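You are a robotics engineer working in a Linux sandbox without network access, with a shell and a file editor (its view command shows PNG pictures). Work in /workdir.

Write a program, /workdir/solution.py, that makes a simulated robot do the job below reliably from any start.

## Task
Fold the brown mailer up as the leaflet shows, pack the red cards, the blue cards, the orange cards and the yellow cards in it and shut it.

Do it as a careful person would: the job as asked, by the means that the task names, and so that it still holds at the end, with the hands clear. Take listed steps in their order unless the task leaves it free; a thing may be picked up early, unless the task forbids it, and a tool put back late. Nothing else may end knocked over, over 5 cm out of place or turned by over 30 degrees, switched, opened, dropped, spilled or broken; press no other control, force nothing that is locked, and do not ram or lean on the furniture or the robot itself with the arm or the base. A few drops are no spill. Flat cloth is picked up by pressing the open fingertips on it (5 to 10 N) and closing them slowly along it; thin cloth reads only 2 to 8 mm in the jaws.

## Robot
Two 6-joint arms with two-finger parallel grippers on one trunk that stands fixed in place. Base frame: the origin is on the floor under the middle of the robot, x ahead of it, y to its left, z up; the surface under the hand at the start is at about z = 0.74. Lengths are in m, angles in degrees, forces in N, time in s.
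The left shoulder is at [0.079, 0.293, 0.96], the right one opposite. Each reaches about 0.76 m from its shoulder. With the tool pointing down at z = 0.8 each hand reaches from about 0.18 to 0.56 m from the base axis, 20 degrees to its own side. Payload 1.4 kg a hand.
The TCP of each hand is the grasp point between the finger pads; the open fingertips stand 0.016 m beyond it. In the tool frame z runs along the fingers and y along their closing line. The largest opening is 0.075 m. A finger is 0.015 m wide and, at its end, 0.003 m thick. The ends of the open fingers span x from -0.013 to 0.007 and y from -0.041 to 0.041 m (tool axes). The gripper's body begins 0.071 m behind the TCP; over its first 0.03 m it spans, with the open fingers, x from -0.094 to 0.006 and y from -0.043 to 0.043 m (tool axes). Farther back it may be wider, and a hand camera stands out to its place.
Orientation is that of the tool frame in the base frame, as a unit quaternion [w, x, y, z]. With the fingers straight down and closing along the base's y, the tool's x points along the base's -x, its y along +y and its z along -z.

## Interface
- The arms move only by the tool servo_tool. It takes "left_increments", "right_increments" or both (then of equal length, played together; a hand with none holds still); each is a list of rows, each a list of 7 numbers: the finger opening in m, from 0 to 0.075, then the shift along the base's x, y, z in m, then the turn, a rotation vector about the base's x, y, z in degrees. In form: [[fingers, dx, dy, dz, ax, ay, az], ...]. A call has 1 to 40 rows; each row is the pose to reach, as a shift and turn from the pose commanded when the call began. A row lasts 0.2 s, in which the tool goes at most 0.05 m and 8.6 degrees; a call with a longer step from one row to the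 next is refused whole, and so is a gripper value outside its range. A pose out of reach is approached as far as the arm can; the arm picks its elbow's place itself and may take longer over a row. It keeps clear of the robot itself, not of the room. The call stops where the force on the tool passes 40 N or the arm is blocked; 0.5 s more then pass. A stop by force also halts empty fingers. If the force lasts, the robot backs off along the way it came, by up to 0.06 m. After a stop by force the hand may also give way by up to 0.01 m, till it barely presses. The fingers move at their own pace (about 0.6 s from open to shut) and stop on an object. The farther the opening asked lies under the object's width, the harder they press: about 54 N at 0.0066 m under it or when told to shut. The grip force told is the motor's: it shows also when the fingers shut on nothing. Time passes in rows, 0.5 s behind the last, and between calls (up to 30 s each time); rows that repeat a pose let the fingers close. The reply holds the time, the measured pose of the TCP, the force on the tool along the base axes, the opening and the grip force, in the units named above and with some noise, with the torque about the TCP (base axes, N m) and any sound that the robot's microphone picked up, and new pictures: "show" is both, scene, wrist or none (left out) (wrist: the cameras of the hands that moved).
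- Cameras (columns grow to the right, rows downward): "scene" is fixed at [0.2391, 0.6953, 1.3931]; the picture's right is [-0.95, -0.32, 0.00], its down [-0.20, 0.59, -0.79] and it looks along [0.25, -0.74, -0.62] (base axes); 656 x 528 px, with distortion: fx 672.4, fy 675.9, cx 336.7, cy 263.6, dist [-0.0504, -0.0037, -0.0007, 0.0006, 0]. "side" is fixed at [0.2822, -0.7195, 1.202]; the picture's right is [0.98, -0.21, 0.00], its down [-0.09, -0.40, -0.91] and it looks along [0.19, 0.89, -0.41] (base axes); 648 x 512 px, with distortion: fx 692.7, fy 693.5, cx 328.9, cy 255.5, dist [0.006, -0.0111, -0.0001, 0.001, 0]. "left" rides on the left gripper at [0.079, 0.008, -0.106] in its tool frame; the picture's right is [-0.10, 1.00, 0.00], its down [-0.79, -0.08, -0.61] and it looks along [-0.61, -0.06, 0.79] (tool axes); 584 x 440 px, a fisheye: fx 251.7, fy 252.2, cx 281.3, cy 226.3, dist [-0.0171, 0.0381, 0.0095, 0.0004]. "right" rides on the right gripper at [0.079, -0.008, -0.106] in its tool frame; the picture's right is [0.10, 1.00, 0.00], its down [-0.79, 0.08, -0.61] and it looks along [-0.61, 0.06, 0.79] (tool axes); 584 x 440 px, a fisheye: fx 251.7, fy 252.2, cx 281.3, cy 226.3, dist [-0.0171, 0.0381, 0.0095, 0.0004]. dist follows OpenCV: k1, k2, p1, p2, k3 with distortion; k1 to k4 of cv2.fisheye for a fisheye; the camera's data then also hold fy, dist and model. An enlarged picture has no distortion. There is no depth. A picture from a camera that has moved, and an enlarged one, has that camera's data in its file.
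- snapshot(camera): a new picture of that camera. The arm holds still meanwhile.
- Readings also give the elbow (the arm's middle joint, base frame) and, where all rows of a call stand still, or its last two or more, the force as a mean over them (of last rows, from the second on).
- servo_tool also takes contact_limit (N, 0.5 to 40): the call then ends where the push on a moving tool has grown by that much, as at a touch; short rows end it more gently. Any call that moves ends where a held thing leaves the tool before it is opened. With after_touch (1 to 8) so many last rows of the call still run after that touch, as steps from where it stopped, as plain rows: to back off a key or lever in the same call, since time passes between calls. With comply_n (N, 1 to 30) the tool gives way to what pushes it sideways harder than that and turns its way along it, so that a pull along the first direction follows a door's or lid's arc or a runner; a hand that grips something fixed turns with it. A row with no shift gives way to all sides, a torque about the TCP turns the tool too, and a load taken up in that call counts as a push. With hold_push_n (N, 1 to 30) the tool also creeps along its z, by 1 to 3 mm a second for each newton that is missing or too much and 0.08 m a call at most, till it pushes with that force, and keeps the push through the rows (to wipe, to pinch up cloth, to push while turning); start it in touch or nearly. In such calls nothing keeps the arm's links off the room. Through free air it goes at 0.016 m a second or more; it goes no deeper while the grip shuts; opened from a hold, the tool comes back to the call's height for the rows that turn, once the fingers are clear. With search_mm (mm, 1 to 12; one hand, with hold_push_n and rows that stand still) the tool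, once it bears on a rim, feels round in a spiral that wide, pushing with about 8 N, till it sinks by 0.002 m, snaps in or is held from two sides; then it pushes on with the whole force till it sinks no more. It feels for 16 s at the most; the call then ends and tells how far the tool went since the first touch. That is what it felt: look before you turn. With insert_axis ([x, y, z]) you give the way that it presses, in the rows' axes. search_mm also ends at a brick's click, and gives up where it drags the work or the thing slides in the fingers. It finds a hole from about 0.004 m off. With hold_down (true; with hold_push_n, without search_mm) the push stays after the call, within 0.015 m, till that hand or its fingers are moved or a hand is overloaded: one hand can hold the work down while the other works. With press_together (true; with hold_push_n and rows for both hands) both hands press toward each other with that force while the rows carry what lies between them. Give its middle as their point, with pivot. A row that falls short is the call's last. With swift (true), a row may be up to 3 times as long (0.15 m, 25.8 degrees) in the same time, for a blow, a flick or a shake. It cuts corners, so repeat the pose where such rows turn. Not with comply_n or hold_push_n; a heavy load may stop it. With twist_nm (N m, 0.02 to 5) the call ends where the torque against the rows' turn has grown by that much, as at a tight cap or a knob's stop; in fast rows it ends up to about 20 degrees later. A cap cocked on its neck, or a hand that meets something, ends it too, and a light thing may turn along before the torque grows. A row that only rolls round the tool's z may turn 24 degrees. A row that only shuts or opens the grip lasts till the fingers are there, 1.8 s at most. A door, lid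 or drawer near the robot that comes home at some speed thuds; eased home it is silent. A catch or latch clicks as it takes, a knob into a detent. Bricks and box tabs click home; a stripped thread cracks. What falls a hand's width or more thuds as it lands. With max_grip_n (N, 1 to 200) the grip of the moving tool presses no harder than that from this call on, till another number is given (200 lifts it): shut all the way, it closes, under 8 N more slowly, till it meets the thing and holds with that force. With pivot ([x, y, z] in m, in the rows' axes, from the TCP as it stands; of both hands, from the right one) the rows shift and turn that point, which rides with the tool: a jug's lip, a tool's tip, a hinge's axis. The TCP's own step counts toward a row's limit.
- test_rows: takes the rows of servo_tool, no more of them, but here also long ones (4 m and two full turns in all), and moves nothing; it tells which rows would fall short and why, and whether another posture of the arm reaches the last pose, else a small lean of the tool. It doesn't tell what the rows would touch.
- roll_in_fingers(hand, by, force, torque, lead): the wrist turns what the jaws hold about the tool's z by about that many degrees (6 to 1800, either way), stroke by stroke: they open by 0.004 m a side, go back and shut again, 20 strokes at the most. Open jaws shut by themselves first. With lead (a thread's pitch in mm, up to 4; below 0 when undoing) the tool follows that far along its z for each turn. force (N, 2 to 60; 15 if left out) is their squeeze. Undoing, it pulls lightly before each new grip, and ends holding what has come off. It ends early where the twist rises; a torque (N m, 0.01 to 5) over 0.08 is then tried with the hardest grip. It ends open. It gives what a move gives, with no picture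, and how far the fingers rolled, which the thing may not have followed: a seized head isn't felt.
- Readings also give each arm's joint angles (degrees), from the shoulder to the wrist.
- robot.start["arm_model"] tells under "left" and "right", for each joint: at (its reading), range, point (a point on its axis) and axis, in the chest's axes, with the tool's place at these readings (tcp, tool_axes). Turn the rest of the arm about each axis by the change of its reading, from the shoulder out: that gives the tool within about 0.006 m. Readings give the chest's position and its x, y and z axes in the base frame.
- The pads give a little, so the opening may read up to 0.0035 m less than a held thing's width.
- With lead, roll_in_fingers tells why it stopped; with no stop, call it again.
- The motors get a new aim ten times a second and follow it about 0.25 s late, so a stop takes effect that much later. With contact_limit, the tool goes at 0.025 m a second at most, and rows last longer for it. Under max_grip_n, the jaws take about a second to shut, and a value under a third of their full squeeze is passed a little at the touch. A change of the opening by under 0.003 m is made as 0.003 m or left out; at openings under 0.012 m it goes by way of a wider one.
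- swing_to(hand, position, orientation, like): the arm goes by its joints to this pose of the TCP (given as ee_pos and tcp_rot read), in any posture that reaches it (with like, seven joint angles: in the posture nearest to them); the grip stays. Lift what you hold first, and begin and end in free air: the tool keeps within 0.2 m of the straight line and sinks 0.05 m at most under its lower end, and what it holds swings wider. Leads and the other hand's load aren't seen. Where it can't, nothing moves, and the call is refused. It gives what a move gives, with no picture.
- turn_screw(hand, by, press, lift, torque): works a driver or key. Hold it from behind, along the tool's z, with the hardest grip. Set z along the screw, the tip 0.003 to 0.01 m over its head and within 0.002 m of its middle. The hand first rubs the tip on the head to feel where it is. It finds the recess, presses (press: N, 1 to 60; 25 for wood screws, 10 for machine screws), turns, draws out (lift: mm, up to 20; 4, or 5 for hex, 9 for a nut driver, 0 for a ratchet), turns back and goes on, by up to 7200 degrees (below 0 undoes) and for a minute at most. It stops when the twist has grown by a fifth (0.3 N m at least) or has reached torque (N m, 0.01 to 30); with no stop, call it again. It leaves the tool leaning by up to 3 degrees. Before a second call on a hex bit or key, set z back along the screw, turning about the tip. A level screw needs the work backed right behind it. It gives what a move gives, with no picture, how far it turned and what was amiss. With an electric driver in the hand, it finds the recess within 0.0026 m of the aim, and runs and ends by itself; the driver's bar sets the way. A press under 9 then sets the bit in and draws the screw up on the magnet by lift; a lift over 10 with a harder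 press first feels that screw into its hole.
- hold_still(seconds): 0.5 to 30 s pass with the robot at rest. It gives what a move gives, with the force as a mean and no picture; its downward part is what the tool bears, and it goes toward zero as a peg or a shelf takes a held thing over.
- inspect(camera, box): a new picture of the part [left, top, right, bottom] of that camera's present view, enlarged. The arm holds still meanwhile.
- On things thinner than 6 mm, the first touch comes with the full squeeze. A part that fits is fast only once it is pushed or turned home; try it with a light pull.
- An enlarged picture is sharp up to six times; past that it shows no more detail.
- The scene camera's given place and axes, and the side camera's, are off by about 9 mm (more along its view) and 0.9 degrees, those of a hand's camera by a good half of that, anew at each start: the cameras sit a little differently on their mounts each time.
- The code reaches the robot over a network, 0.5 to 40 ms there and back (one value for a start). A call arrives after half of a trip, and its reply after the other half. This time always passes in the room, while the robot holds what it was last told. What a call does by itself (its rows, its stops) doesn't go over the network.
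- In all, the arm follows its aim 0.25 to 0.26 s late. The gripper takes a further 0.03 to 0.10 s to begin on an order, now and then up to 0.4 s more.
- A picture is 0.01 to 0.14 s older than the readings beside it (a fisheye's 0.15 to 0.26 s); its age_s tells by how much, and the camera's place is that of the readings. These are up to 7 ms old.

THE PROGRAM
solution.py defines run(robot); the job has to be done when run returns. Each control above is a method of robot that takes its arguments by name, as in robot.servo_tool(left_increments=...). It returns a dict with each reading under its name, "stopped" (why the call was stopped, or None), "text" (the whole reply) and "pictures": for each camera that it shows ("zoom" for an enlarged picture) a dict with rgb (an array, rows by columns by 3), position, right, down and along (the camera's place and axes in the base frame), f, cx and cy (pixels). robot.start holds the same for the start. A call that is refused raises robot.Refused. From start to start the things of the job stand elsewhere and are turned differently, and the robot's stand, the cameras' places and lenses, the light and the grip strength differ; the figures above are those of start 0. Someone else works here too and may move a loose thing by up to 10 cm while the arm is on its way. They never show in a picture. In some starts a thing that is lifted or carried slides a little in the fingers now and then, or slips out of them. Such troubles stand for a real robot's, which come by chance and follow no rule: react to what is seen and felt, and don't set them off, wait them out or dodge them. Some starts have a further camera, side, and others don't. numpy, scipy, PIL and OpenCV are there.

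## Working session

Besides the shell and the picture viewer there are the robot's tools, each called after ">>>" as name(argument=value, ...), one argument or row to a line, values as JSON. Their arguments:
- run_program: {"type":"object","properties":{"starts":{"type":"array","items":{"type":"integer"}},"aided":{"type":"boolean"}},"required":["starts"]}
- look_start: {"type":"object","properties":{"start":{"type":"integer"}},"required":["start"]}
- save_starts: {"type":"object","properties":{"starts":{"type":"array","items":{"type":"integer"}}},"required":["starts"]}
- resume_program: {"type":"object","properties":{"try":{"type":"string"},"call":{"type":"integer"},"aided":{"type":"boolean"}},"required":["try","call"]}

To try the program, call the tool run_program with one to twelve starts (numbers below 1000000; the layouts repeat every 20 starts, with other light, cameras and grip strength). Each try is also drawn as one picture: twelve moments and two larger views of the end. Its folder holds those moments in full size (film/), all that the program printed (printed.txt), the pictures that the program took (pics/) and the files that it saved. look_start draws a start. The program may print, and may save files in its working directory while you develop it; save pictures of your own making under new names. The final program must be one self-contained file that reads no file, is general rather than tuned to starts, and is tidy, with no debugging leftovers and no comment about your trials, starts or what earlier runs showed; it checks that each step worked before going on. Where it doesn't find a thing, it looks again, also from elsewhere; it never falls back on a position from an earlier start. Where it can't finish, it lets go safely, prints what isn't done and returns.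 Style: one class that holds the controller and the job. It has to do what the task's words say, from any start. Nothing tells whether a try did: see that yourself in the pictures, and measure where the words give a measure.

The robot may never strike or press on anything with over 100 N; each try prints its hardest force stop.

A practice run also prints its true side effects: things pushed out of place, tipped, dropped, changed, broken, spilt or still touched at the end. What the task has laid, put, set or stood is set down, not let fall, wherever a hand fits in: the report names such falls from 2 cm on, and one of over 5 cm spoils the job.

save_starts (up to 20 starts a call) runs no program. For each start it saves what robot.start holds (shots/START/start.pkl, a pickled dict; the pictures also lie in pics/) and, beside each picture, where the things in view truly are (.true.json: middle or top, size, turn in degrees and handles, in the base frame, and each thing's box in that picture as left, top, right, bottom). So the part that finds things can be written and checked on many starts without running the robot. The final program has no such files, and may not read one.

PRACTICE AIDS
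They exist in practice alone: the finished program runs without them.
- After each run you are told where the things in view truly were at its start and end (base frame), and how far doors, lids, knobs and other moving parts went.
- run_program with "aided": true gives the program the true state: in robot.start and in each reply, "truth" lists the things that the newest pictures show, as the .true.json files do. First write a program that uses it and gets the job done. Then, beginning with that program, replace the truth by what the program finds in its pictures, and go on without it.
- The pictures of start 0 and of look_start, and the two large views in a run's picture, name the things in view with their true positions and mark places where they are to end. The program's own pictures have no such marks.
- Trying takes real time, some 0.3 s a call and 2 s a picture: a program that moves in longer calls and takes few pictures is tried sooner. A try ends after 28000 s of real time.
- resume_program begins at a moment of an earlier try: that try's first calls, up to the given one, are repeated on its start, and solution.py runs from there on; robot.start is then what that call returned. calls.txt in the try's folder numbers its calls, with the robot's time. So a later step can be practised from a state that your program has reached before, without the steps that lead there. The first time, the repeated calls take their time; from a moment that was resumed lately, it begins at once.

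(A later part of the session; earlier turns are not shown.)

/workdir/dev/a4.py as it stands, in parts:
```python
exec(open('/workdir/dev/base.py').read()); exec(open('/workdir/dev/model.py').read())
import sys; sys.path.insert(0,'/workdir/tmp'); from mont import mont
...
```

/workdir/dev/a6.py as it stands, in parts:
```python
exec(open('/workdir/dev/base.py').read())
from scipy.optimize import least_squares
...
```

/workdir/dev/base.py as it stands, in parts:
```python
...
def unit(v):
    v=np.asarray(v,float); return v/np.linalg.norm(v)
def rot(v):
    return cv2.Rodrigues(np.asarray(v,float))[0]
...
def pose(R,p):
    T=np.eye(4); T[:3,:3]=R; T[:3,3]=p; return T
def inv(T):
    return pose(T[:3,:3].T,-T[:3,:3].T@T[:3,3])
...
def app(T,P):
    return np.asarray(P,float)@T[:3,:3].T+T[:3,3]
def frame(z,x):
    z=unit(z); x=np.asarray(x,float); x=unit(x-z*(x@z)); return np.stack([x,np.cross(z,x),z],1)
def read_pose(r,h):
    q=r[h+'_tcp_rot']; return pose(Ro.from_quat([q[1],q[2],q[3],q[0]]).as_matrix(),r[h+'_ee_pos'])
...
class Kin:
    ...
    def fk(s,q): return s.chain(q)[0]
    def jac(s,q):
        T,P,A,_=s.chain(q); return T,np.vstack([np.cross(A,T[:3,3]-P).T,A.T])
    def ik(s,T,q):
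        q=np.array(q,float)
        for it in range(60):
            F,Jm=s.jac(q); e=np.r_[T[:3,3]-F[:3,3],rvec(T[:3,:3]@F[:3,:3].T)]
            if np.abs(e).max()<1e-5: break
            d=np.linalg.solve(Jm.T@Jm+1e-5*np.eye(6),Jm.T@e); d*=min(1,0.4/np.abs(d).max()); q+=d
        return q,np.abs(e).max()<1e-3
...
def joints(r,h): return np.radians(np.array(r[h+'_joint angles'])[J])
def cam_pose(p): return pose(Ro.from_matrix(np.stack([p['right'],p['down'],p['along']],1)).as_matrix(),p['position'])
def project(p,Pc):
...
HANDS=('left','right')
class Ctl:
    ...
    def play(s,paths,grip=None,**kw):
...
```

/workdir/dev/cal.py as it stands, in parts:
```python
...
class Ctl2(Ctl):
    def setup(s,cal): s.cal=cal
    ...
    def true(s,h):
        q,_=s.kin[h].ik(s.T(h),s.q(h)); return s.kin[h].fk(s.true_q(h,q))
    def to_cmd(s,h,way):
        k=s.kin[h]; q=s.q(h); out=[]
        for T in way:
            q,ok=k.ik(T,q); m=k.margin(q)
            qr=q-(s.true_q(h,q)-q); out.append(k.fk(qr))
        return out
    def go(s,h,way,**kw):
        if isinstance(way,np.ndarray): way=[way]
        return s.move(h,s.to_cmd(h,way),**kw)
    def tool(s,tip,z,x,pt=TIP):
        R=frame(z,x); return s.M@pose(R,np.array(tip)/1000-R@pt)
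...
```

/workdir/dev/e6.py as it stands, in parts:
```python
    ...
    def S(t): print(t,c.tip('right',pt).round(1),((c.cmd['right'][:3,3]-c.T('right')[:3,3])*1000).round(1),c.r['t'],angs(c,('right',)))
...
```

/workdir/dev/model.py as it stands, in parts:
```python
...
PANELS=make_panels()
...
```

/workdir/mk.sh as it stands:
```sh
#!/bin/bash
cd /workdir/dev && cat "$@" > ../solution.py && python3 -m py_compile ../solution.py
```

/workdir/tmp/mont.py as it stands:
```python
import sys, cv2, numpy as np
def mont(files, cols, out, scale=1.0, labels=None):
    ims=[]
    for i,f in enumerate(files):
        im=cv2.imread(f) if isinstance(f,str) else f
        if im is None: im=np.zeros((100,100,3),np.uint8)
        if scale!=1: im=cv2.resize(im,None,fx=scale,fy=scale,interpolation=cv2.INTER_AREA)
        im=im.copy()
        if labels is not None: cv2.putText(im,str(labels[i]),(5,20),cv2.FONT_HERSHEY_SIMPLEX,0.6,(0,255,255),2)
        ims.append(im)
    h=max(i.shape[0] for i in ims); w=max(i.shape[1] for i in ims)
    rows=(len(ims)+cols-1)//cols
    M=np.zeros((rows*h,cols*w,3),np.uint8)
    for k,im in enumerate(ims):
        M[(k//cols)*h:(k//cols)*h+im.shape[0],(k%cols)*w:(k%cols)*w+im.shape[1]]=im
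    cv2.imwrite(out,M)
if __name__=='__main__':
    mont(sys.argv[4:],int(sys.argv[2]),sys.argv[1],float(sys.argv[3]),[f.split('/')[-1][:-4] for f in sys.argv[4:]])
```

>>> run_program(
  starts=[14],
  aided=true,
)

```text
start 14: the program ran to its end; ended at 135 s after 54 calls; force stops 0; side effects: mailer back is still touched; picture: runs/013_start14/film.png
truly, at the start (base frame, m): brown mailer middle [0.387, -0.012, 0.741], turned -91.0 degrees; red cards middle [0.493, 0.213, 0.749], turned 0.0 degrees; brown mailer inside top [0.391, -0.012, 0.743], turned -91.0 degrees; blue cards middle [0.595, -0.2, 0.749], turned 2.0 degrees; orange cards middle [0.585, 0.191, 0.749], turned 10.0 degrees; yellow cards middle [0.673, -0.243, 0.749], turned -17.0 degrees; pink ticket roll middle [0.288, -0.433, 0.755], turned -65.0 degrees; pink ticket roll middle [0.36, -0.432, 0.755], turned -15.0 degrees; pink ticket roll middle [0.422, -0.388, 0.755], turned 10.0 degrees; pink ticket roll middle [0.284, -0.36, 0.755], turned -90.0 degrees; pink ticket roll middle [0.356, -0.358, 0.755], turned -40.0 degrees; peg stand middle [0.547, -0.39, 0.767], turned -90.0 degrees; brown mailer right inner wall middle [0.384, -0.198, 0.741], turned to 0.0 degrees (shut 90.0, open 0.0); brown mailer left inner wall middle [0.391, 0.175, 0.741], turned to 0.0 degrees (shut 90.0, open 0.0); brown mailer right wall top middle [0.385, -0.167, 0.741], turned to 0.0 degrees (shut 90.0, open 0.0); brown mailer left wall top middle [0.39, 0.143, 0.741], turned to 0.0 degrees (shut 90.0, open 0.0)
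truly, at the end (base frame, m): brown mailer middle [0.391, -0.014, 0.742], turned -92.0 degrees; red cards middle [0.493, 0.213, 0.749], turned 0.0 degrees; brown mailer inside top [0.395, -0.015, 0.743], turned -92.0 degrees; blue cards middle [0.595, -0.2, 0.749], turned 2.0 degrees; orange cards middle [0.585, 0.191, 0.749], turned 10.0 degrees; yellow cards middle [0.673, -0.243, 0.749], turned -17.0 degrees; brown mailer left back ear middle [0.487, 0.101, 0.742], turned to 0.0 degrees (shut 90.0, open 0.0); brown mailer back wall middle [0.484, -0.017, 0.741], turned to -0.0 degrees (shut 90.0, open 0.0); brown mailer right back ear middle [0.479, -0.129, 0.76], turned to 40.5 degrees (shut 90.0, open 0.0); brown mailer left outer wall middle [0.395, 0.108, 0.742], turned to 0.0 degrees (shut 90.0, open 0.0); brown mailer left lid wing middle [0.581, 0.083, 0.742], turned to 0.0 degrees (shut 90.0, open 0.0); brown mailer left wall top middle [0.396, 0.14, 0.742], turned to -0.0 degrees (shut 90.0, open 0.0); brown mailer lid middle [0.576, -0.02, 0.741], turned to 0.0 degrees (shut 90.0, open 0.0); brown mailer right outer wall middle [0.387, -0.137, 0.742], turned to -0.0 degrees (shut 90.0, open 0.0); brown mailer right lid wing middle [0.574, -0.124, 0.742], turned to 0.0 degrees (shut 90.0, open 0.0); brown mailer left inner wall middle [0.397, 0.172, 0.742], turned to -0.0 degrees (shut 90.0, open 0.0)
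truly, parts that move: brown mailer right inner wall turns from 90 (shut) to 0 (open) degrees: 0 at the start, 0 to 0 on the way, 0 at the end; brown mailer left inner wall turns from 90 (shut) to 0 (open) degrees: 0 at the start, 0 to 0 on the way, -0 at the end; brown mailer right wall top turns from 90 (shut) to 0 (open) degrees: 0 at the start, 0 to 0 on the way, 0 at the end; brown mailer left wall top turns from 90 (shut) to 0 (open) degrees: 0 at the start, 0 to 0 on the way, -0 at the end; brown mailer left back ear turns from 90 (shut) to 0 (open) degrees: 0 at the start, 0 to 0 on the way, 0 at the end; brown mailer back wall turns from 90 (shut) to 0 (open) degrees: -0 at the start, -0 to -0 on the way, -0 at the end; brown mailer left outer wall turns from 90 (shut) to 0 (open) degrees: 0 at the start, 0 to 0 on the way, 0 at the end; brown mailer left lid wing turns from 90 (shut) to 0 (open) degrees: 0 at the start, 0 to 0 on the way, 0 at the end
right back ear': 16.0}
at 60 [  86.3 -124.6   30.7] [1.4 8.5 5.8] 30.0 {'pose': ([0.39, -0.014, 0.742], -92.0, 0), 'right back ear': 51.2}
rel [  87.4 -145.     1.9] [ 0.4  2.6 -2.1] 32.8 {'pose': ([0.39, -0.014, 0.742], -92.0, 0), 'right back ear': 18.6}
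at 90 [ 86.1 -98.3  41.9] [1.6 6.3 2.2] 37.4 {'pose': ([0.391, -0.014, 0.742], -92.0, 0), 'right back ear': 81.9}
rel [  88.5 -134.1   19.8] [-0.7  0.1 -1.6] 40.2 {'pose': ([0.391, -0.014, 0.742], -92.0, 0), 'right back ear': 41.0}
at 120 [ 87.2 -75.   39. ] [ 0.5  5.2 -0.2] 45.2 {'pose': ([0.391, -0.014, 0.742], -92.0, 0), 'right back ear': 113.0}
rel [  86.9 -119.9   32. ] [ 0.8 -0.1  1.1] 47.8 {'pose': ([0.391, -0.014, 0.742], -92.0, 0), 'right back ear': 58.3}
at 150 [ 87.9 -55.7  27.1] [-0.2  2.7 -4. ] 53.2 {'pose': ([0.391, -0.014, 0.742], -92.0, 0), 'right back ear': 142.3}
rel [  86.6 -103.3   38.7] [1.  0.3 3.2] 55.8 {'pose': ([0.391, -0.014, 0.742], -92.0, 0), 'right back ear': 78.2}
at 180 [ 89.1 -47.    7.3] [-1.2  0.6 -6. ] 61.6 {'pose': ([0.391, -0.014, 0.742], -92.0, 0), 'right back ear': 170.8}
rel [ 88.2 -88.1  41. ] [-0.6  0.2  2.6] 64.4 {'pose': ([0.391, -0.014, 0.742], -92.0, 0), 'right back ear': 99.1}
wait [  86.8 -100.5   40.2] [0.8 1.2 2.6] 96.2 {'pose': ([0.391, -0.014, 0.742], -92.0, 0), 'right back ear': 91.8}
back 80 [ 88.2 -92.1  41.1] [-0.5 -1.4  4. ] 101.3 {'pose': ([0.391, -0.014, 0.742], -92.0, 0), 'right back ear': 77.5}
rel [ 86.2 -58.3  33.9] [ 1.7  0.7 -2.4] 103.5 {'pose': ([0.391, -0.014, 0.742], -92.0, 0), 'right back ear': 77.5}
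back 60 [  86.4 -107.6   38.7] [ 1.2 -1.1  2.4] 107.1 {'pose': ([0.391, -0.014, 0.742], -92.0, 0), 'right back ear': 63.4}
rel [ 86.8 -58.5  34. ] [ 1.   0.9 -2.5] 109.7 {'pose': ([0.391, -0.014, 0.742], -92.0, 0), 'right back ear': 71.8}
back 40 [  86.7 -120.    31.8] [ 1.  -1.7  0.5] 114.1 {'pose': ([0.391, -0.014, 0.742], -92.0, 0), 'right back ear': 46.4}
rel [ 87.3 -58.   32.3] [ 0.5  0.3 -0.8] 117.1 {'pose': ([0.391, -0.014, 0.742], -92.0, 0), 'right back ear': 71.6}
back 20 [  87.5 -130.    22.2] [ 0.2 -0.8 -2.7] 122.3 {'pose': ([0.391, -0.014, 0.742], -92.0, 0), 'right back ear': 28.7}
rel [ 87.  -57.8  32.9] [ 0.8  0.1 -1.4] 125.7 {'pose': ([0.391, -0.014, 0.742], -92.0, 0), 'right back ear': 58.5}
back 0 [  88.1 -135.5    9.2] [-0.3  0.5 -4.8] 131.3 {'pose': ([0.391, -0.014, 0.742], -92.0, 0), 'right back ear': 11.2}
rel [ 88.3 -58.2  33.3] [-0.4  0.6 -1.9] 135.1 {'pose': ([0.391, -0.014, 0.742], -92.0, 0), 'right back ear': 40.5}
```

```bash
cd /workdir && cat > tmp/k1.py <<'E'
exec(open('/workdir/dev/base.py').read())
import glob
rows=[]
for f in sorted(glob.glob('/workdir/runs/*/log.pkl')):
    L=pickle.load(open(f,'rb'))
    if 'arm_model' not in L['start']: continue
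    for h in HANDS:
        k=Kin(L['start'],h)
        for e in L['log']:
            if 'cmd' not in e: continue
            r=e['r']; q,_=k.ik(read_pose(r,h),joints(r,h)); qc,ok=k.ik(e['cmd'][h],q); T,Jm=k.jac(q)
            F=np.r_[r.get(h+'_mean force',r[h+'_wrist_force']),r[h+'_ft_torque']]
            rows.append((f,h,qc-q,Jm.T@F))
print(len(rows))
for key in sorted(set((r[0],r[1]) for r in rows)):
    D=np.array([r[2] for r in rows if r[:2]==key]); Tq=np.array([r[3] for r in rows if r[:2]==key])
    if len(D)<6: continue
    print(key[0][14:25],key[1],len(D),'K',-(D*Tq).sum(0)/(D*D).sum(0),'maxdq',np.degrees(np.abs(D).max(0)).round(2),'corr',np.array([np.corrcoef(D[:,i],Tq[:,i])[0,1] for i in range(6)]).round(2))
E
python3 tmp/k1.py
cat > tmp/lay.py <<'E'
exec(open('/workdir/dev/base.py').read()); exec(open('/workdir/dev/model.py').read())
import json,glob
img=np.full((4*330,5*330,3),255,np.uint8)
for s in range(20):
    T={}
    for f in glob.glob('/workdir/shots/%d/pics/*.true.json'%s):
        d=json.load(open(f))
        for t in (d if isinstance(d,list) else d.get('things',d)):
            if 'size' in t and 'centre' in t: T[(t['name'],tuple(t['centre']))]=t
    o=np.array([s%5*330+165,s//5*330+320]); px=lambda P:np.int32(o+np.stack([-np.asarray(P)[...,1],-(np.asarray(P)[...,0]-0.08)],-1)*400)
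    cv2.line(img,tuple(map(int,px([0.157,0.38]))),tuple(map(int,px([0.157,-0.38]))),(0,0,0),2)
    for (n,_),t in T.items():
        if n=='brown mailer':
            M=pose(rot([0,0,np.radians(t['yaw']+90)]),t['centre'])
            for p in PANELS.values(): cv2.polylines(img,[px(app(M,np.c_[p['poly'],np.zeros(len(p['poly']))]))],True,(30,80,140),1)
            cv2.putText(img,'%d (%.2f,%.2f) %d'%(s,t['centre'][0],t['centre'][1],t['yaw']+90),(int(o[0]-150),int(o[1]-300)),0,0.5,(0,0,0),1)
        else:
            M=pose(rot([0,0,np.radians(t['yaw'])]),t['centre']); a,b=np.array(t['size'][:2])/2
            col={'red':(0,0,255),'blu':(255,0,0),'ora':(0,140,255),'yel':(0,210,210)}.get(n[:3],(150,150,150))
            cv2.fillPoly(img,[px(app(M,[[a,b,0],[a,-b,0],[-a,-b,0],[-a,b,0]]))],col)
cv2.imwrite('/workdir/tmp/lay.png',img)
E
python3 tmp/lay.py
```

```text
330
004_start14 left 46 K [-10.7187 -29.0228  26.2787  13.3191  10.3083  12.3868] maxdq [0.36 1.1  1.32 0.71 0.38 0.54] corr [ 0.18  0.3  -0.04 -0.04 -0.35 -0.38]
004_start14 right 46 K [  1.0033  -8.3588  41.5811 -41.7112  -5.6092  -8.1865] maxdq [0.41 0.86 1.16 1.13 0.44 0.55] corr [-0.17  0.37 -0.44  0.36  0.18  0.36]
004_start2/ left 46 K [ 20.6856 -29.5666  89.7885 -46.287    5.6919  -0.5379] maxdq [0.2  0.63 0.61 0.59 0.46 0.44] corr [-0.27  0.27 -0.41  0.21 -0.16 -0.08]
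004_start2/ right 46 K [ 30.4594 -32.4764  95.2485 -28.9569  -5.6953  -0.3659] maxdq [0.31 0.62 0.75 0.71 0.34 0.43] corr [-0.34  0.62 -0.56  0.22  0.21  0.04]
004_start5/ left 46 K [ 31.0466 -30.9152  78.2084  -7.1869  -6.7155  10.5821] maxdq [0.29 0.55 0.7  0.68 0.39 0.44] corr [-0.4   0.44 -0.43  0.17  0.22 -0.41]
004_start5/ right 46 K [ 14.2747 -30.4319 101.3336 -29.9087  -2.5964  -2.7035] maxdq [0.18 0.67 0.79 0.63 0.44 0.62] corr [-0.1   0.5  -0.7   0.25  0.18  0.11]
010_start14 left 12 K [111.8695  62.2072  63.8945  13.2593  20.6876  11.6554] maxdq [0.19 2.29 0.64 2.87 0.76 0.19] corr [-0.47  0.44  0.11 -0.58  0.09 -0.44]
010_start14 right 12 K [79.9188 51.75   10.4498 19.3189 13.3212 14.419 ] maxdq [1.52 0.66 0.92 1.45 2.73 0.96] corr [-0.97 -0.78 -0.07 -0.63 -0.91 -0.71]
```

View /workdir/tmp/lay.png

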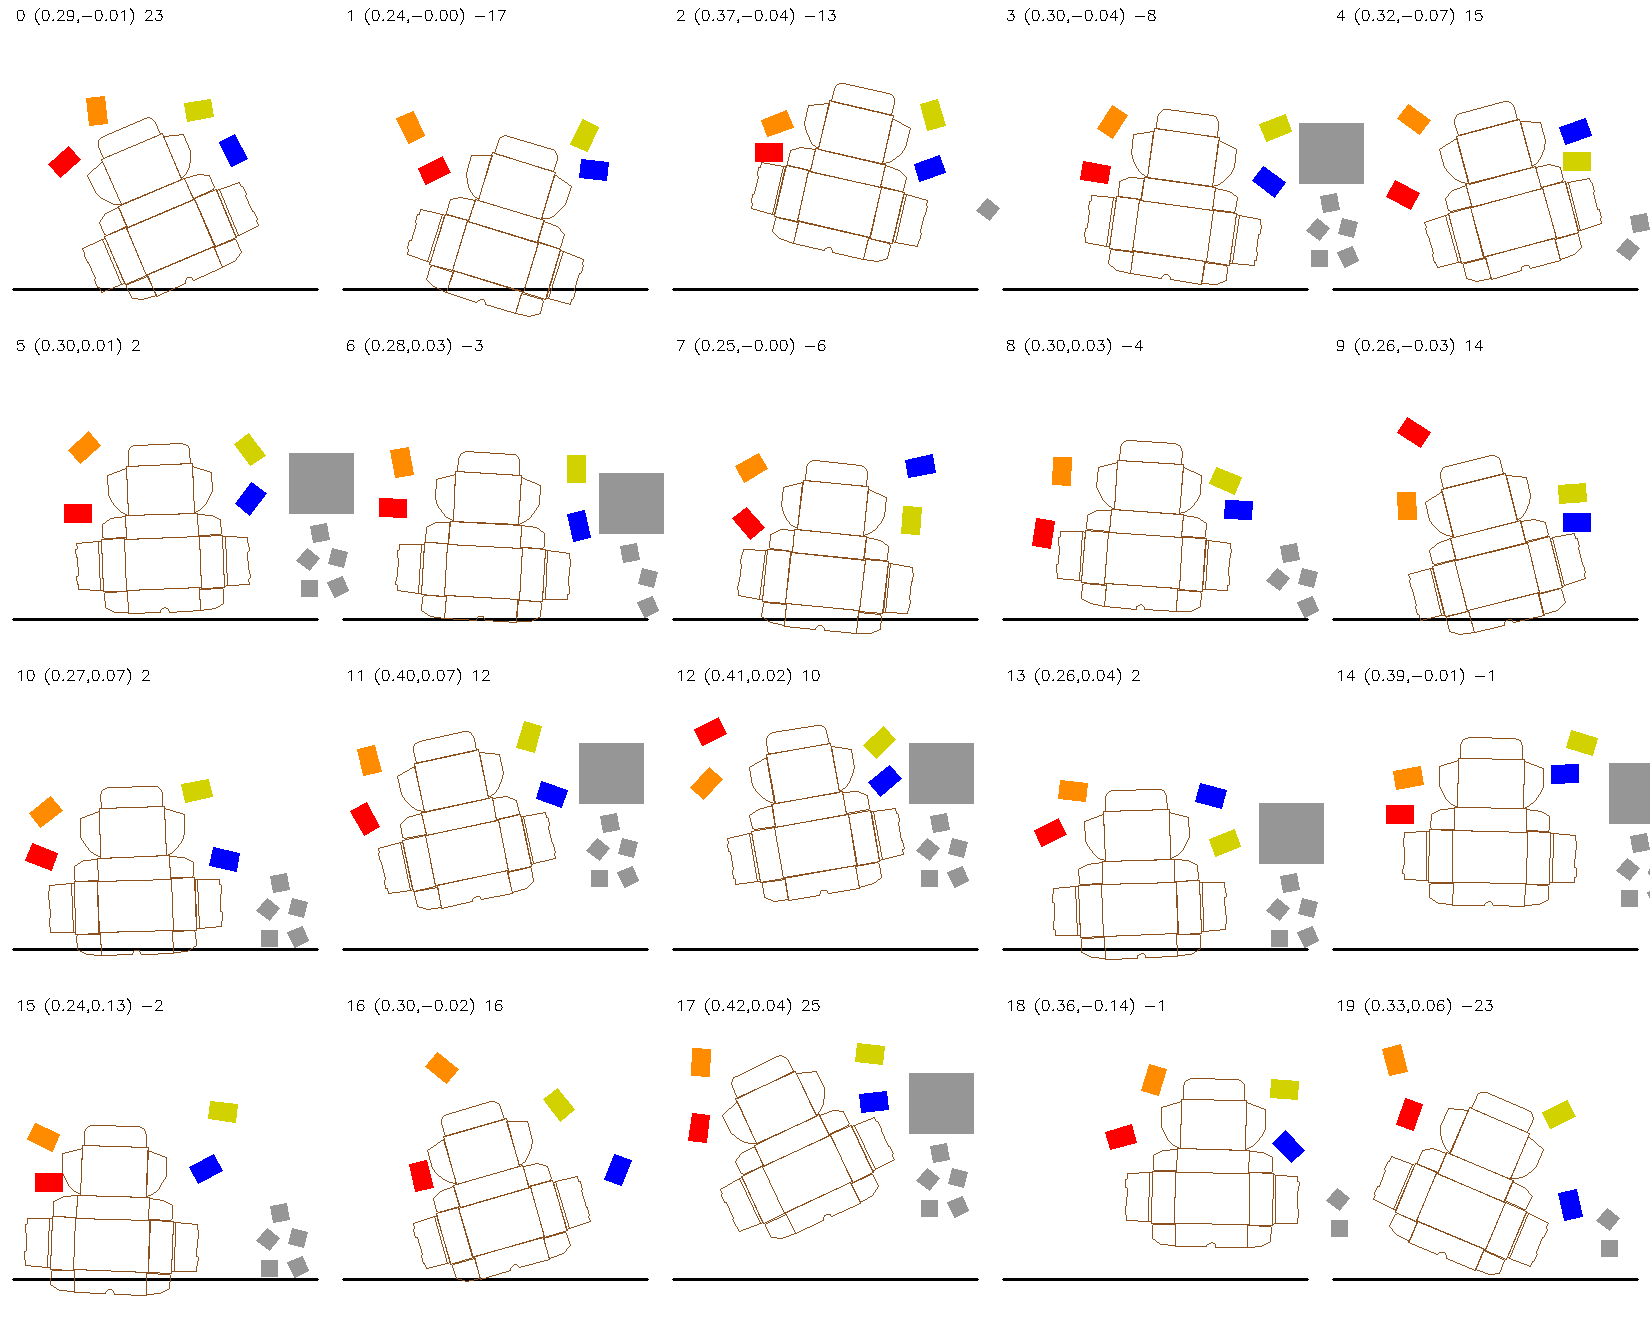

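```bash
cd /workdir && cat > dev/e7.py <<'E'
def run(robot):
    c=Ctl2(robot); K=pickle.load(open('/workdir/dev/cal.pkl','rb'))[14]; c.setup(K); c.M=K['M']; L=[]; rng=np.random.default_rng(0)
    def rec(tag): L.append(dict(tag=tag,cmd=dict(c.cmd),r={k:v for k,v in c.r.items() if k not in ('pictures','text','truth')}))
    def both(P,rest=3,step=0.01):
        p={h:c.rows(h,[P[h]],0,step,4) for h in HANDS}; n=max(map(len,p.values()))
        c.play({h:p[h]+[p[h][-1]]*(n-len(p[h])+rest) for h in HANDS},{h:0 for h in HANDS})
    sg={'left':1,'right':-1}
    B={h:c.to_cmd(h,[c.tool([0,sg[h]*125,80],[0.2,-sg[h]*0.2,-1],[-1,0,0])])[0] for h in HANDS}
    both(B); rec('start')
    for i in range(40):
        P={}
        for h in HANDS:
            q,_=c.kin[h].ik(B[h],c.q(h)); P[h]=c.kin[h].fk(q+np.radians(rng.uniform(-1,1,6)*[3,3,3,5,5,5]))
        both(P,step=(0.004,0.012)[i%2]); rec('free')
    B={h:c.to_cmd(h,[c.tool([0,sg[h]*125,0],[0.2,-sg[h]*0.2,-1],[-1,0,0])])[0] for h in HANDS}
    sh=lambda d,r=(0,0,0):{h:pose(rot(np.radians(r))@B[h][:3,:3],B[h][:3,3]+np.array(d)/1000) for h in HANDS}
    both(sh([0,0,20])); rec('above')
    for z in (5,0,-5,-10,-20,-30,-45,-60):
        both(sh([0,0,z]),step=0.005); rec('press')
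    for i in range(25):
        both(sh([rng.uniform(-15,15),rng.uniform(-25,25),rng.uniform(-70,-45)],rng.uniform(-5,5,3)),step=0.006); rec('load')
    for z in (-45,-30,-20,-10,-5,0,5,10):
        both(sh([0,0,z]),step=0.005); rec('unload')
    print(c.r['text'])
    pickle.dump(dict(start=robot.start,log=L),open('id.pkl','wb'))
E
./mk.sh base.py cal.py e7.py && python3 dev/mock.py 14 2>&1 | tail -3
```

```text
!! call 76 {'table left': (-0.0, (8, 13)), 'table right': (-0.002, (8, 13))}
!! call 77 {'table left': (0.002, (0, 13)), 'table right': (0.0, (0, 13))}
dry run done
```

>>> run_program(
  starts=[14],
  aided=true,
)

```text
start 14: the program ran to its end; ended at 207 s after 84 calls; force stops 27, the hardest at 49 N; side effects: mailer right side is still touched; picture: runs/014_start14/film.png
truly, at the start (base frame, m): brown mailer middle [0.387, -0.012, 0.741], turned -91.0 degrees; red cards middle [0.493, 0.213, 0.749], turned 0.0 degrees; brown mailer inside top [0.391, -0.012, 0.743], turned -91.0 degrees; blue cards middle [0.595, -0.2, 0.749], turned 2.0 degrees; orange cards middle [0.585, 0.191, 0.749], turned 10.0 degrees; yellow cards middle [0.673, -0.243, 0.749], turned -17.0 degrees; pink ticket roll middle [0.288, -0.433, 0.755], turned -65.0 degrees; pink ticket roll middle [0.36, -0.432, 0.755], turned -15.0 degrees; pink ticket roll middle [0.422, -0.388, 0.755], turned 10.0 degrees; pink ticket roll middle [0.284, -0.36, 0.755], turned -90.0 degrees; pink ticket roll middle [0.356, -0.358, 0.755], turned -40.0 degrees; peg stand middle [0.547, -0.39, 0.767], turned -90.0 degrees; brown mailer right inner wall middle [0.384, -0.198, 0.741], turned to 0.0 degrees (shut 90.0, open 0.0); brown mailer left inner wall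 middle [0.391, 0.175, 0.741], turned to 0.0 degrees (shut 90.0, open 0.0); brown mailer right wall top middle [0.385, -0.167, 0.741], turned to 0.0 degrees (shut 90.0, open 0.0); brown mailer left wall top middle [0.39, 0.143, 0.741], turned to 0.0 degrees (shut 90.0, open 0.0)
truly, at the end (base frame, m): brown mailer middle [0.411, -0.009, 0.742], turned -91.0 degrees; red cards middle [0.495, 0.213, 0.749], turned 1.0 degrees; brown mailer inside top [0.415, -0.009, 0.743], turned -91.0 degrees; blue cards middle [0.595, -0.2, 0.749], turned 2.0 degrees; orange cards middle [0.585, 0.191, 0.749], turned 10.0 degrees; yellow cards middle [0.673, -0.243, 0.749], turned -17.0 degrees; brown mailer left outer wall middle [0.412, 0.114, 0.742], turned to -0.0 degrees (shut 90.0, open 0.0); brown mailer left wall top middle [0.413, 0.146, 0.742], turned to 0.7 degrees (shut 90.0, open 0.0); brown mailer right front ear middle [0.318, -0.126, 0.742], turned to 0.0 degrees (shut 90.0, open 0.0); brown mailer right outer wall middle [0.409, -0.131, 0.741], turned to -0.0 degrees (shut 90.0, open 0.0); brown mailer right wall top middle [0.409, -0.164, 0.742], turned to 0.7 degrees (shut 90.0, open 0.0); brown mailer left inner wall middle [0.413, 0.178, 0.742], turned to -0.0 degrees (shut 90.0, open 0.0); brown mailer left front ear middle [0.321, 0.111, 0.742], turned to 0.0 degrees (shut 90.0, open 0.0); brown mailer right inner wall middle [0.409, -0.196, 0.742], turned to -0.0 degrees (shut 90.0, open 0.0); brown mailer left back ear middle [0.504, 0.108, 0.742], turned to 0.0 degrees (shut 90.0, open 0.0); brown mailer right back ear middle [0.501, -0.129, 0.742], turned to 0.0 degrees (shut 90.0, open 0.0)
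truly, parts that move: brown mailer right inner wall turns from 90 (shut) to 0 (open) degrees: 0 at the start, 0 to 0 on the way, -0 at the end; brown mailer left inner wall turns from 90 (shut) to 0 (open) degrees: 0 at the start, 0 to 0 on the way, -0 at the end; brown mailer right wall top turns from 90 (shut) to 0 (open) degrees: 0 at the start, 0 to 0.7 on the way, 0.7 at the end; brown mailer left wall top turns from 90 (shut) to 0 (open) degrees: 0 at the start, 0 to 0.7 on the way, 0.7 at the end; brown mailer right outer wall turns from 90 (shut) to 0 (open) degrees: 0 at the start, -0.1 to 0 on the way, -0 at the end; brown mailer left outer wall turns from 90 (shut) to 0 (open) degrees: 0 at the start, -0.1 to 0 on the way, -0 at the end; brown mailer right front ear turns from 90 (shut) to 0 (open) degrees: -0 at the start, -0 to -0 on the way, 0 at the end; brown mailer left front ear turns from 90 (shut) to 0 (open) degrees: -0 at the start, -0 to -0 on the way, 0 at the end
n row 10 (right hand): the force on the tool passed its limit at 43 N (the readings are from after the stop); the commanded pose is now the measured one']
NOTE ['stops so far: 23, the hardest at 49 N', 'stopped in row 10 (right hand): the force on the tool passed its limit at 49 N (the readings are from after the stop); the commanded pose is now the measured one']
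NOTE ['stops so far: 24, the hardest at 49 N', 'stopped in row 11 (right hand): the force on the tool passed its limit at 43 N (the readings are from after the stop); the commanded pose is now the measured one']
NOTE ['stops so far: 25, the hardest at 49 N', 'stopped in row 9 (right hand): the force on the tool passed its limit at 43 N (the readings are from after the stop); the commanded pose is now the measured one']
NOTE ['stops so far: 26, the hardest at 49 N', 'stopped in row 13 (left hand): the force on the tool passed its limit at 41 N (the readings are from after the stop); the commanded pose is now the measured one']
NOTE ['stops so far: 27, the hardest at 49 N', 'stopped in row 13 (left hand): the force on the tool passed its limit at 42 N (the readings are from after the stop); the commanded pose is now the measured one']
NOTE ['stops so far: 27, the hardest at 49 N']
NOTE ['stops so far: 27, the hardest at 49 N']
NOTE ['stops so far: 27, the hardest at 49 N']
NOTE ['stops so far: 27, the hardest at 49 N']
NOTE ['stops so far: 27, the hardest at 49 N']
NOTE ['stops so far: 27, the hardest at 49 N']
NOTE ['stops so far: 27, the hardest at 49 N']
t: 207.3
left_ee_pos: [0.3899, 0.1059, 0.7638]
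left_tcp_rot: [0.131, 0.014, 0.985, -0.109]
left_wrist_force: [-2.2, 1.0, 0.8]
left_mean force: [-1.66, 1.07, 0.26]
left_ft_torque: [0.01, 0.09, 0.03]
left_grip_width: 0.0
left_finger_force: 0.1
left_joint angles: [25.5, 33.1, 0.0, 115.9, 12.0, 85.0, 24.8]
left_elbow: [0.2081, 0.229, 1.1809]
right_ee_pos: [0.3629, -0.1386, 0.7605]
right_tcp_rot: [0.082, -0.002, 0.991, 0.102]
right_wrist_force: [-1.9, -1.3, 2.5]
right_mean force: [-2.28, -1.49, 4.99]
right_ft_torque: [-0.05, 0.16, -0.02]
right_grip_width: 0.0
right_finger_force: 0.2
right_joint angles: [21.7, 31.0, 0.0, 120.1, 15.6, 82.7, 22.3]
right_elbow: [0.2049, -0.242, 1.186]
left joints allow a turn about the tool's z of: [150.0, -90.0]
right joints allow a turn about the tool's z of: [100.0, -150.0]
chest position: [-0.0, 0.0001, 0.96]
chest axes: [[1.0, 0.0, 0.0001], [0.0, 1.0, 0.0], [-0.0001, 0.0, 1.0]]
stops so far: 27, the hardest at 49 N
```

```bash
cd /workdir && cat > tmp/k2.py <<'E'
exec(open('/workdir/dev/base.py').read())
L=pickle.load(open('/workdir/runs/014_start14/id.pkl','rb'))
for h in HANDS:
    k=Kin(L['start'],h); prev=None; out=[]
    for e in L['log']:
        r=e['r']; q,_=k.ik(read_pose(r,h),joints(r,h)); qc,ok=k.ik(e['cmd'][h],q); T,Jm=k.jac(q)
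        F=np.r_[r.get(h+'_mean force',r[h+'_wrist_force']),r[h+'_ft_torque']]
        if prev is not None: out.append((e['tag'],np.degrees(qc-q),np.degrees(qc-prev),Jm.T@F,F,(e['cmd'][h][:3,3]-T[:3,3])*1000,T[:3,3],r['stopped']))
        prev=qc
    fr=[o for o in out if o[0]=='free']; D=np.array([o[1] for o in fr]); S=np.sign(np.array([o[2] for o in fr])); big=np.abs(np.array([o[2] for o in fr]))>1.2; Tq=np.array([o[3] for o in fr])
    for j in range(6):
        m=big[:,j]; A=np.c_[S[m,j],np.ones(m.sum())]; x=np.linalg.lstsq(A,D[m,j],rcond=None)[0]; y=np.linalg.lstsq(A,Tq[m,j],rcond=None)[0]
        print(h,j,'dead %.2f bias %.2f sd %.2f'%(x[0],x[1],(D[m,j]-A@x).std()),'torque fr %.2f bias %.2f sd %.2f'%(y[0],y[1],(Tq[m,j]-A@y).std()))
    for o in out:
        if o[0] in('press','above','unload'): print(o[0],o[1].round(1),o[3].round(2),o[4][:3].round(1),o[5].round(1),(o[6]*1000).round(1),bool(o[7]))
E
python3 tmp/k2.py
```

```text
left 0 dead 0.08 bias 0.04 sd 0.11 torque fr -0.08 bias 0.01 sd 0.09
left 1 dead 0.25 bias -0.04 sd 0.20 torque fr -0.09 bias 0.11 sd 0.19
left 2 dead 0.14 bias -0.07 sd 0.24 torque fr -0.13 bias 0.08 sd 0.39
left 3 dead 0.06 bias 0.05 sd 0.21 torque fr -0.04 bias 0.05 sd 0.31
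left 4 dead 0.15 bias 0.03 sd 0.14 torque fr -0.01 bias 0.00 sd 0.05
left 5 dead 0.13 bias 0.01 sd 0.16 torque fr -0.01 bias -0.01 sd 0.03
above [-0.1  0.2  0.1 -0.1 -0.2 -0. ] [ 0.1  -0.1   0.42  0.37 -0.06 -0.  ] [-1.5  0.6  1.2] [-1.   0.7 -1.5] [386.1 106.8 781.1] False
press [-0.1  0.1  0.5 -0.3 -0.2 -0.1] [ 0.11 -0.35  0.01  0.12 -0.11  0.  ] [-0.8  0.2  1.3] [-2.2  1.3 -2. ] [387.3 106.2 766.6] False
press [-0.   0.2  0.5 -0.4 -0.2 -0.1] [ 0.1  -0.61 -0.33 -0.05 -0.06 -0.01] [-0.2 -0.1  1.7] [-2.4  0.9 -2.5] [387.5 106.6 762.1] False
press [-0.   0.9  0.5 -1.1 -0.1 -0.1] [-0.09 -1.44 -0.63  0.08 -0.11  0.06] [-0.5  0.5  4.6] [-2.1  1.2 -6.9] [387.2 106.3 761.5] False
press [ 0.2  1.6  0.6 -1.9  0.4  0.1] [ 0.04 -2.08 -0.62  0.28 -0.22  0.01] [-1.7  0.9  7.1] [ -2.2   1.  -11.4] [387.3 106.5 761. ] False
press [ 0.1  3.   1.  -3.7  0.7 -0.1] [-0.25 -3.61 -0.76  0.75 -0.32  0.02] [-3.4  2.8 13. ] [ -1.9   2.1 -20.3] [387.  105.4 759.9] False
press [ 0.6  4.5  0.9 -5.1  1.5  0.1] [-0.66 -5.57 -0.96  1.26 -0.43  0.  ] [-5.6  5.4 20.3] [ -2.    1.5 -29.1] [387.1 106.  758.7] False
press [ 0.9  6.5  1.6 -8.4  2.2  0.1] [-1.34 -8.56 -1.71  1.79 -0.57  0.01] [-7.3  8.5 30.7] [ -2.4   1.5 -42.3] [387.5 106.  756.9] False
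press [0. 0. 0. 0. 0. 0.] [-0.48 -1.   -0.41  0.16  0.01 -0.01] [0.3 1.4 3.5] [ 0. -0. -0.] [381.5 108.  760.8] True
unload [0. 0. 0. 0. 0. 0.] [ 0.05 -0.54  0.5   0.65 -0.16 -0.06] [-2.1  1.3  3.4] [-0. -0. -0.] [345.4 119.4 758.8] True
unload [  0.7   4.1   0.9 -14.5   3.1  -0.4] [-1.26 -7.83 -1.27  2.69 -0.65  0.08] [-5.6  7.7 31.6] [ 36.2 -11.4 -25.5] [348.9 118.9 755.1] False
unload [  0.5   2.5   1.  -13.    2.7  -0.2] [-1.13 -6.3  -1.06  2.14 -0.48  0.06] [-4.4  6.4 25.3] [ 36.  -11.7 -16.3] [349.1 119.2 755.9] False
unload [  0.2   1.1   0.8 -11.2   2.2  -0.1] [-0.57 -4.4  -0.93  1.43 -0.42  0.08] [-2.7  3.5 17.6] [ 36.  -11.5  -7.5] [349.1 119.  757.1] False
unload [  0.2   0.3   0.7 -10.4   2.2  -0.1] [-0.52 -3.72 -0.82  1.19 -0.39  0.04] [-2.1  3.1 14.8] [ 35.9 -11.5  -2.9] [349.2 119.  757.5] False
unload [-0.2  0.1 -0.1 -8.2  1.2 -0.2] [-0.34 -2.43  0.04  1.25 -0.24  0.  ] [-3.  3. 11.] [ 33.2 -10.7   1.2] [351.9 118.2 758.4] False
unload [-0.2 -0.4 -0.2 -5.7  0.3 -0. ] [-0.38 -1.32  0.3   0.92 -0.1   0.01] [-2.2  2.5  6.6] [25.3 -9.3  5.1] [359.8 116.8 759.5] False
unload [-0.2 -0.9 -0.3  2.5 -0.7  0.3] [-0.06  0.38  0.85  0.54 -0.01  0.01] [-1.7  1.1  0.3] [-4.8  1.6  5.8] [389.9 105.9 763.8] False
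right 0 dead 0.16 bias 0.05 sd 0.09 torque fr -0.08 bias -0.02 sd 0.07
right 1 dead 0.27 bias -0.06 sd 0.19 torque fr -0.05 bias 0.05 sd 0.17
right 2 dead 0.09 bias -0.05 sd 0.28 torque fr -0.28 bias -0.00 sd 0.41
right 3 dead 0.13 bias 0.01 sd 0.18 torque fr -0.05 bias -0.01 sd 0.28
right 4 dead 0.14 bias -0.09 sd 0.14 torque fr -0.02 bias 0.01 sd 0.05
right 5 dead 0.12 bias -0.02 sd 0.15 torque fr -0.01 bias -0.01 sd 0.03
above [ 0.1  0.2  0.3 -0.5  0.2  0.2] [-0.07 -0.18 -0.13 -0.01 -0.01 -0.01] [ 0.2 -0.2  0.6] [-0.8  0.3 -2.2] [ 380.3 -135.3  779.9] False
press [ 0.1  0.4  0.  -0.3  0.1  0.1] [-0.06 -0.38 -0.23 -0.03 -0.02 -0.03] [ 0.1 -0.2  1.2] [-0.6  0.3 -2.2] [ 380.1 -135.3  764.9] False
press [ 0.1  0.6  0.1 -0.7  0.1  0.1] [-0.06 -0.68 -0.04  0.17 -0.01  0.02] [-1.1 -0.6  2.6] [-0.7  0.3 -3.9] [ 380.2 -135.3  761.6] False
press [ 0.   1.3  0.4 -1.7  0.1  0.1] [-0.27 -1.68 -0.59  0.12 -0.08 -0.  ] [-1.  -1.4  5.6] [-0.4 -0.2 -8.3] [ 379.9 -134.8  761. ] False
press [ 0.   2.1  0.5 -2.5  0.1  0.1] [-0.28 -2.59 -0.22  0.73 -0.17 -0.01] [-3.5 -2.7 10.2] [ -0.3  -0.4 -12.6] [ 379.8 -134.6  760.3] False
press [ 0.4  3.5  0.7 -4.4  0.9  0.2] [-0.51 -4.29 -0.33  1.29 -0.36  0.01] [-5.7 -4.5 17.2] [ -0.5   0.  -21.5] [ 380.  -135.   759.2] False
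press [ 0.5  5.1  1.  -6.2  1.   0.1] [-0.82 -6.08 -0.71  1.63 -0.38 -0.04] [-7.3 -6.4 23.8] [ -0.8  -0.3 -30.7] [ 380.3 -134.7  758.4] False
press [ 1.   6.7  1.6 -9.5  2.2  0.3] [-1.45 -8.89 -1.69  1.98 -0.59 -0.07] [-7.9 -8.9 33.6] [  0.3   0.5 -41.6] [ 379.2 -135.5  754.3] False
press [0. 0. 0. 0. 0. 0.] [-0.33 -0.94 -0.23  0.2  -0.03 -0.03] [-0.5 -1.4  3.5] [ 0. -0.  0.] [ 376.  -136.2  760.8] True
unload [0. 0. 0. 0. 0. 0.] [-0.17 -0.32  0.03  0.2  -0.04 -0.01] [-0.3 -0.8  1.6] [ 0. -0. -0.] [ 326.6 -142.5  762. ] True
unload [  0.5   4.6   0.4 -15.4   4.3  -0. ] [-0.95 -8.19 -1.01  2.99 -0.92  0.01] [-7.4 -7.8 35.2] [ 44.    7.  -27.8] [ 335.5 -142.   755.5] False
unload [  0.4   3.    0.3 -13.6   4.2  -0.2] [-0.9  -6.01 -0.94  2.18 -0.65  0.01] [-4.5 -6.  25.8] [ 43.9   6.7 -18.9] [ 335.6 -141.7  756.6] False
unload [  0.1   1.5   0.  -11.7   3.8  -0.2] [-0.63 -4.57 -0.8   1.68 -0.56  0.03] [-3.1 -4.2 19.8] [44.1  6.6 -9.6] [ 335.4 -141.6  757.3] False
unload [ -0.    0.8  -0.  -10.9   3.4  -0.2] [-0.32 -3.61 -0.72  1.28 -0.53  0.05] [-2.4 -2.7 15.5] [44.   6.6 -5.1] [ 335.5 -141.6  757.8] False
unload [-0.   0.1 -0.2 -9.3  3.  -0.1] [-0.15 -2.76 -0.36  1.14 -0.47  0.05] [-2.5 -2.1 12.3] [41.1  6.9 -0.5] [ 338.4 -141.9  758.2] False
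unload [-0.3 -0.3 -0.6 -7.1  1.6 -0.2] [-0.26 -2.03  0.29  1.29 -0.26  0.02] [-3.2 -2.7 10.3] [35.5  7.2  3.9] [ 344.  -142.2  758.8] False
unload [-0.2 -0.7 -0.8 -2.   0.5 -0.3] [-0.1  -0.9   0.38  0.74 -0.13  0.03] [-2.3 -1.5  5. ] [16.6  3.6  7.2] [ 362.9 -138.6  760.5] False
```

```bash
cd /workdir && cat > dev/e8.py <<'E'
def run(robot):
    c=Ctl2(robot); K=pickle.load(open('/workdir/dev/cal.pkl','rb'))[14]; c.setup(K); c.M=K['M']; L=[]
    c.go('left',c.tool([0,200,220],[0,0,-1],[-1,0,0]))
    p=robot.start['pictures']['side']; C=cam_pose(p); P=np.array([0.36,-0.25,0.86]); d=unit(P-C[:3,3]); print(C[:3,3],d)
    up=unit(np.array([0,0,1.])-d*d[2]); rt=np.cross(d,up)
    def shot(x,g):
        R=frame(-up,x); T=pose(R,P)
        if not c.go('right',T,grip=g,rest=4): print('failed')
        Tt=c.true('right'); Pc=app(inv(C)@Tt,[-0.02,0,-0.07]); u=project(p,Pc); r=0.135*p['f']/Pc[2]
        z=robot.inspect(camera='side',box=[int(max(0,u[0]-r)),int(max(0,u[1]-r*0.8)),int(u[0]+r),int(u[1]+r*0.8)])['pictures']['zoom']
        L.append(dict(pic=z,T=Tt,g=g))
    for g in (0.075,0.04,0): shot(-rt,g)
    shot(unit(-rt-d),0)
    for g in (0,0.04,0.075): shot(-d,g)
    pickle.dump(L,open('fing.pkl','wb'))
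E
./mk.sh base.py cal.py e8.py && python3 dev/mock.py 14 v 2>&1 | tail -5
```

```text
!! call 6 {'ik right': (-43.319, (4, 'j6'))}
!! call 8 {'ik right': (-35.897, (0, 'j6'))}
[0.0115 0.8158 1.0562] [ 0.3061 -0.9363 -0.1724]

dry run done
```

```bash
cd /workdir && cat > dev/e8.py <<'E'
def run(robot):
    c=Ctl2(robot); c.setup({h:np.zeros(18) for h in HANDS}); L=[]
    p=robot.start['pictures']['side']; C=cam_pose(p); P=np.array([0.36,-0.22,0.90]); d=unit(P+[0,0,0.06]-C[:3,3])
    up=unit(np.array([0,0,1.])-d*d[2]); rt=np.cross(d,up)
    def shot(x,g):
        R=frame(-up,x); T=pose(R,P)
        if not c.go('right',T,grip=g,rest=4): print('failed')
        Tt=c.true('right'); Pc=app(inv(C)@Tt,[-0.02,0,-0.06]); u=project(p,Pc); r=0.125*p['f']/Pc[2]
        z=robot.inspect(camera='side',box=[int(max(0,u[0]-r)),int(max(0,u[1]-r*0.8)),int(u[0]+r),int(u[1]+r*0.8)])['pictures']['zoom']
        L.append(dict(pic=z,T=Tt,g=g))
    for g in (0.075,0): shot(-rt,g)
    shot(unit(-rt-d),0)
    for g in (0,0.04,0.075): shot(-d,g)
    pickle.dump(L,open('fing.pkl','wb'))
E
./mk.sh base.py cal.py e8.py
```

```text
(no output)
```

>>> run_program(
  starts=[0],
  aided=true,
)

```text
start 0: the program ran to its end; ended at 13 s after 12 calls; force stops 0; side effects: none; picture: runs/015_start0/film.png
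truly, at the start (base frame, m): brown mailer middle [0.287, -0.014, 0.741], turned -67.0 degrees; red cards middle [0.475, 0.251, 0.749], turned -137.0 degrees; brown mailer inside top [0.291, -0.013, 0.743], turned -67.0 degrees; blue cards middle [0.504, -0.171, 0.749], turned 118.0 degrees; orange cards middle [0.603, 0.17, 0.749], turned -82.0 degrees; yellow cards middle [0.604, -0.085, 0.749], turned 10.0 degrees; brown mailer right outer wall middle [0.336, -0.127, 0.741], turned to 0.0 degrees (shut 90.0, open 0.0); brown mailer left back ear middle [0.325, 0.131, 0.741], turned to 0.0 degrees (shut 90.0, open 0.0); brown mailer right wall top middle [0.348, -0.157, 0.741], turned to 0.0 degrees (shut 90.0, open 0.0); brown mailer left lid wing middle [0.418, 0.154, 0.741], turned to 0.0 degrees (shut 90.0, open 0.0); brown mailer right front ear middle [0.25, -0.159, 0.741], turned to -0.0 degrees (shut 90.0, open 0.0); brown mailer right inner wall middle [0.361, -0.186, 0.741], turned to 0.0 degrees (shut 90.0, open 0.0); brown mailer right back ear middle [0.418, -0.087, 0.741], turned to 0.0 degrees (shut 90.0, open 0.0); brown mailer front wall middle [0.202, -0.051, 0.741], turned to 0.0 degrees (shut 90.0, open 0.0); brown mailer left wall top middle [0.227, 0.128, 0.741], turned to 0.0 degrees (shut 90.0, open 0.0); brown mailer left outer wall middle [0.239, 0.098, 0.741], turned to 0.0 degrees (shut 90.0, open 0.0)
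truly, at the end (base frame, m): brown mailer middle [0.287, -0.014, 0.741], turned -67.0 degrees; red cards middle [0.475, 0.251, 0.749], turned -137.0 degrees; brown mailer inside top [0.291, -0.013, 0.743], turned -67.0 degrees; blue cards middle [0.504, -0.171, 0.749], turned 118.0 degrees; orange cards middle [0.603, 0.17, 0.749], turned -82.0 degrees; yellow cards middle [0.604, -0.085, 0.749], turned 10.0 degrees; brown mailer right inner wall middle [0.361, -0.186, 0.741], turned to 0.0 degrees (shut 90.0, open 0.0); brown mailer right wall top middle [0.348, -0.157, 0.741], turned to 0.0 degrees (shut 90.0, open 0.0); pink ticket roll middle [0.306, -0.308, 0.755], turned -40.0 degrees; brown mailer right outer wall middle [0.336, -0.127, 0.741], turned to 0.0 degrees (shut 90.0, open 0.0); pink ticket roll middle [0.372, -0.338, 0.755], turned 10.0 degrees; brown mailer right front ear middle [0.25, -0.159, 0.741], turned to -0.0 degrees (shut 90.0, open 0.0); brown mailer right back ear middle [0.418, -0.087, 0.741], turned to 0.0 degrees (shut 90.0, open 0.0); brown mailer left back ear middle [0.325, 0.131, 0.741], turned to 0.0 degrees (shut 90.0, open 0.0); pink ticket roll middle [0.234, -0.31, 0.755], turned -90.0 degrees; brown mailer left lid wing middle [0.418, 0.154, 0.741], turned to 0.0 degrees (shut 90.0, open 0.0)
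truly, parts that move: brown mailer right outer wall turns from 90 (shut) to 0 (open) degrees: 0 at the start, 0 to 0 on the way, 0 at the end; brown mailer left back ear turns from 90 (shut) to 0 (open) degrees: 0 at the start, 0 to 0 on the way, 0 at the end; brown mailer right wall top turns from 90 (shut) to 0 (open) degrees: 0 at the start, 0 to 0 on the way, 0 at the end; brown mailer left lid wing turns from 90 (shut) to 0 (open) degrees: 0 at the start, 0 to 0 on the way, 0 at the end; brown mailer right front ear turns from 90 (shut) to 0 (open) degrees: -0 at the start, -0 to -0 on the way, -0 at the end; brown mailer right inner wall turns from 90 (shut) to 0 (open) degrees: 0 at the start, 0 to 0 on the way, 0 at the end; brown mailer right back ear turns from 90 (shut) to 0 (open) degrees: 0 at the start, 0 to 0 on the way, 0 at the end; brown mailer front wall turns from 90 (shut) to 0 (open) degrees: 0 at the start, 0 to 0 on the way, 0 at the end
```

```bash
cd /workdir && python3 tmp/mont.py tmp/m1.png 3 1.0 runs/015_start0/pics/*_zoom.png
```

```text
(no output)
```

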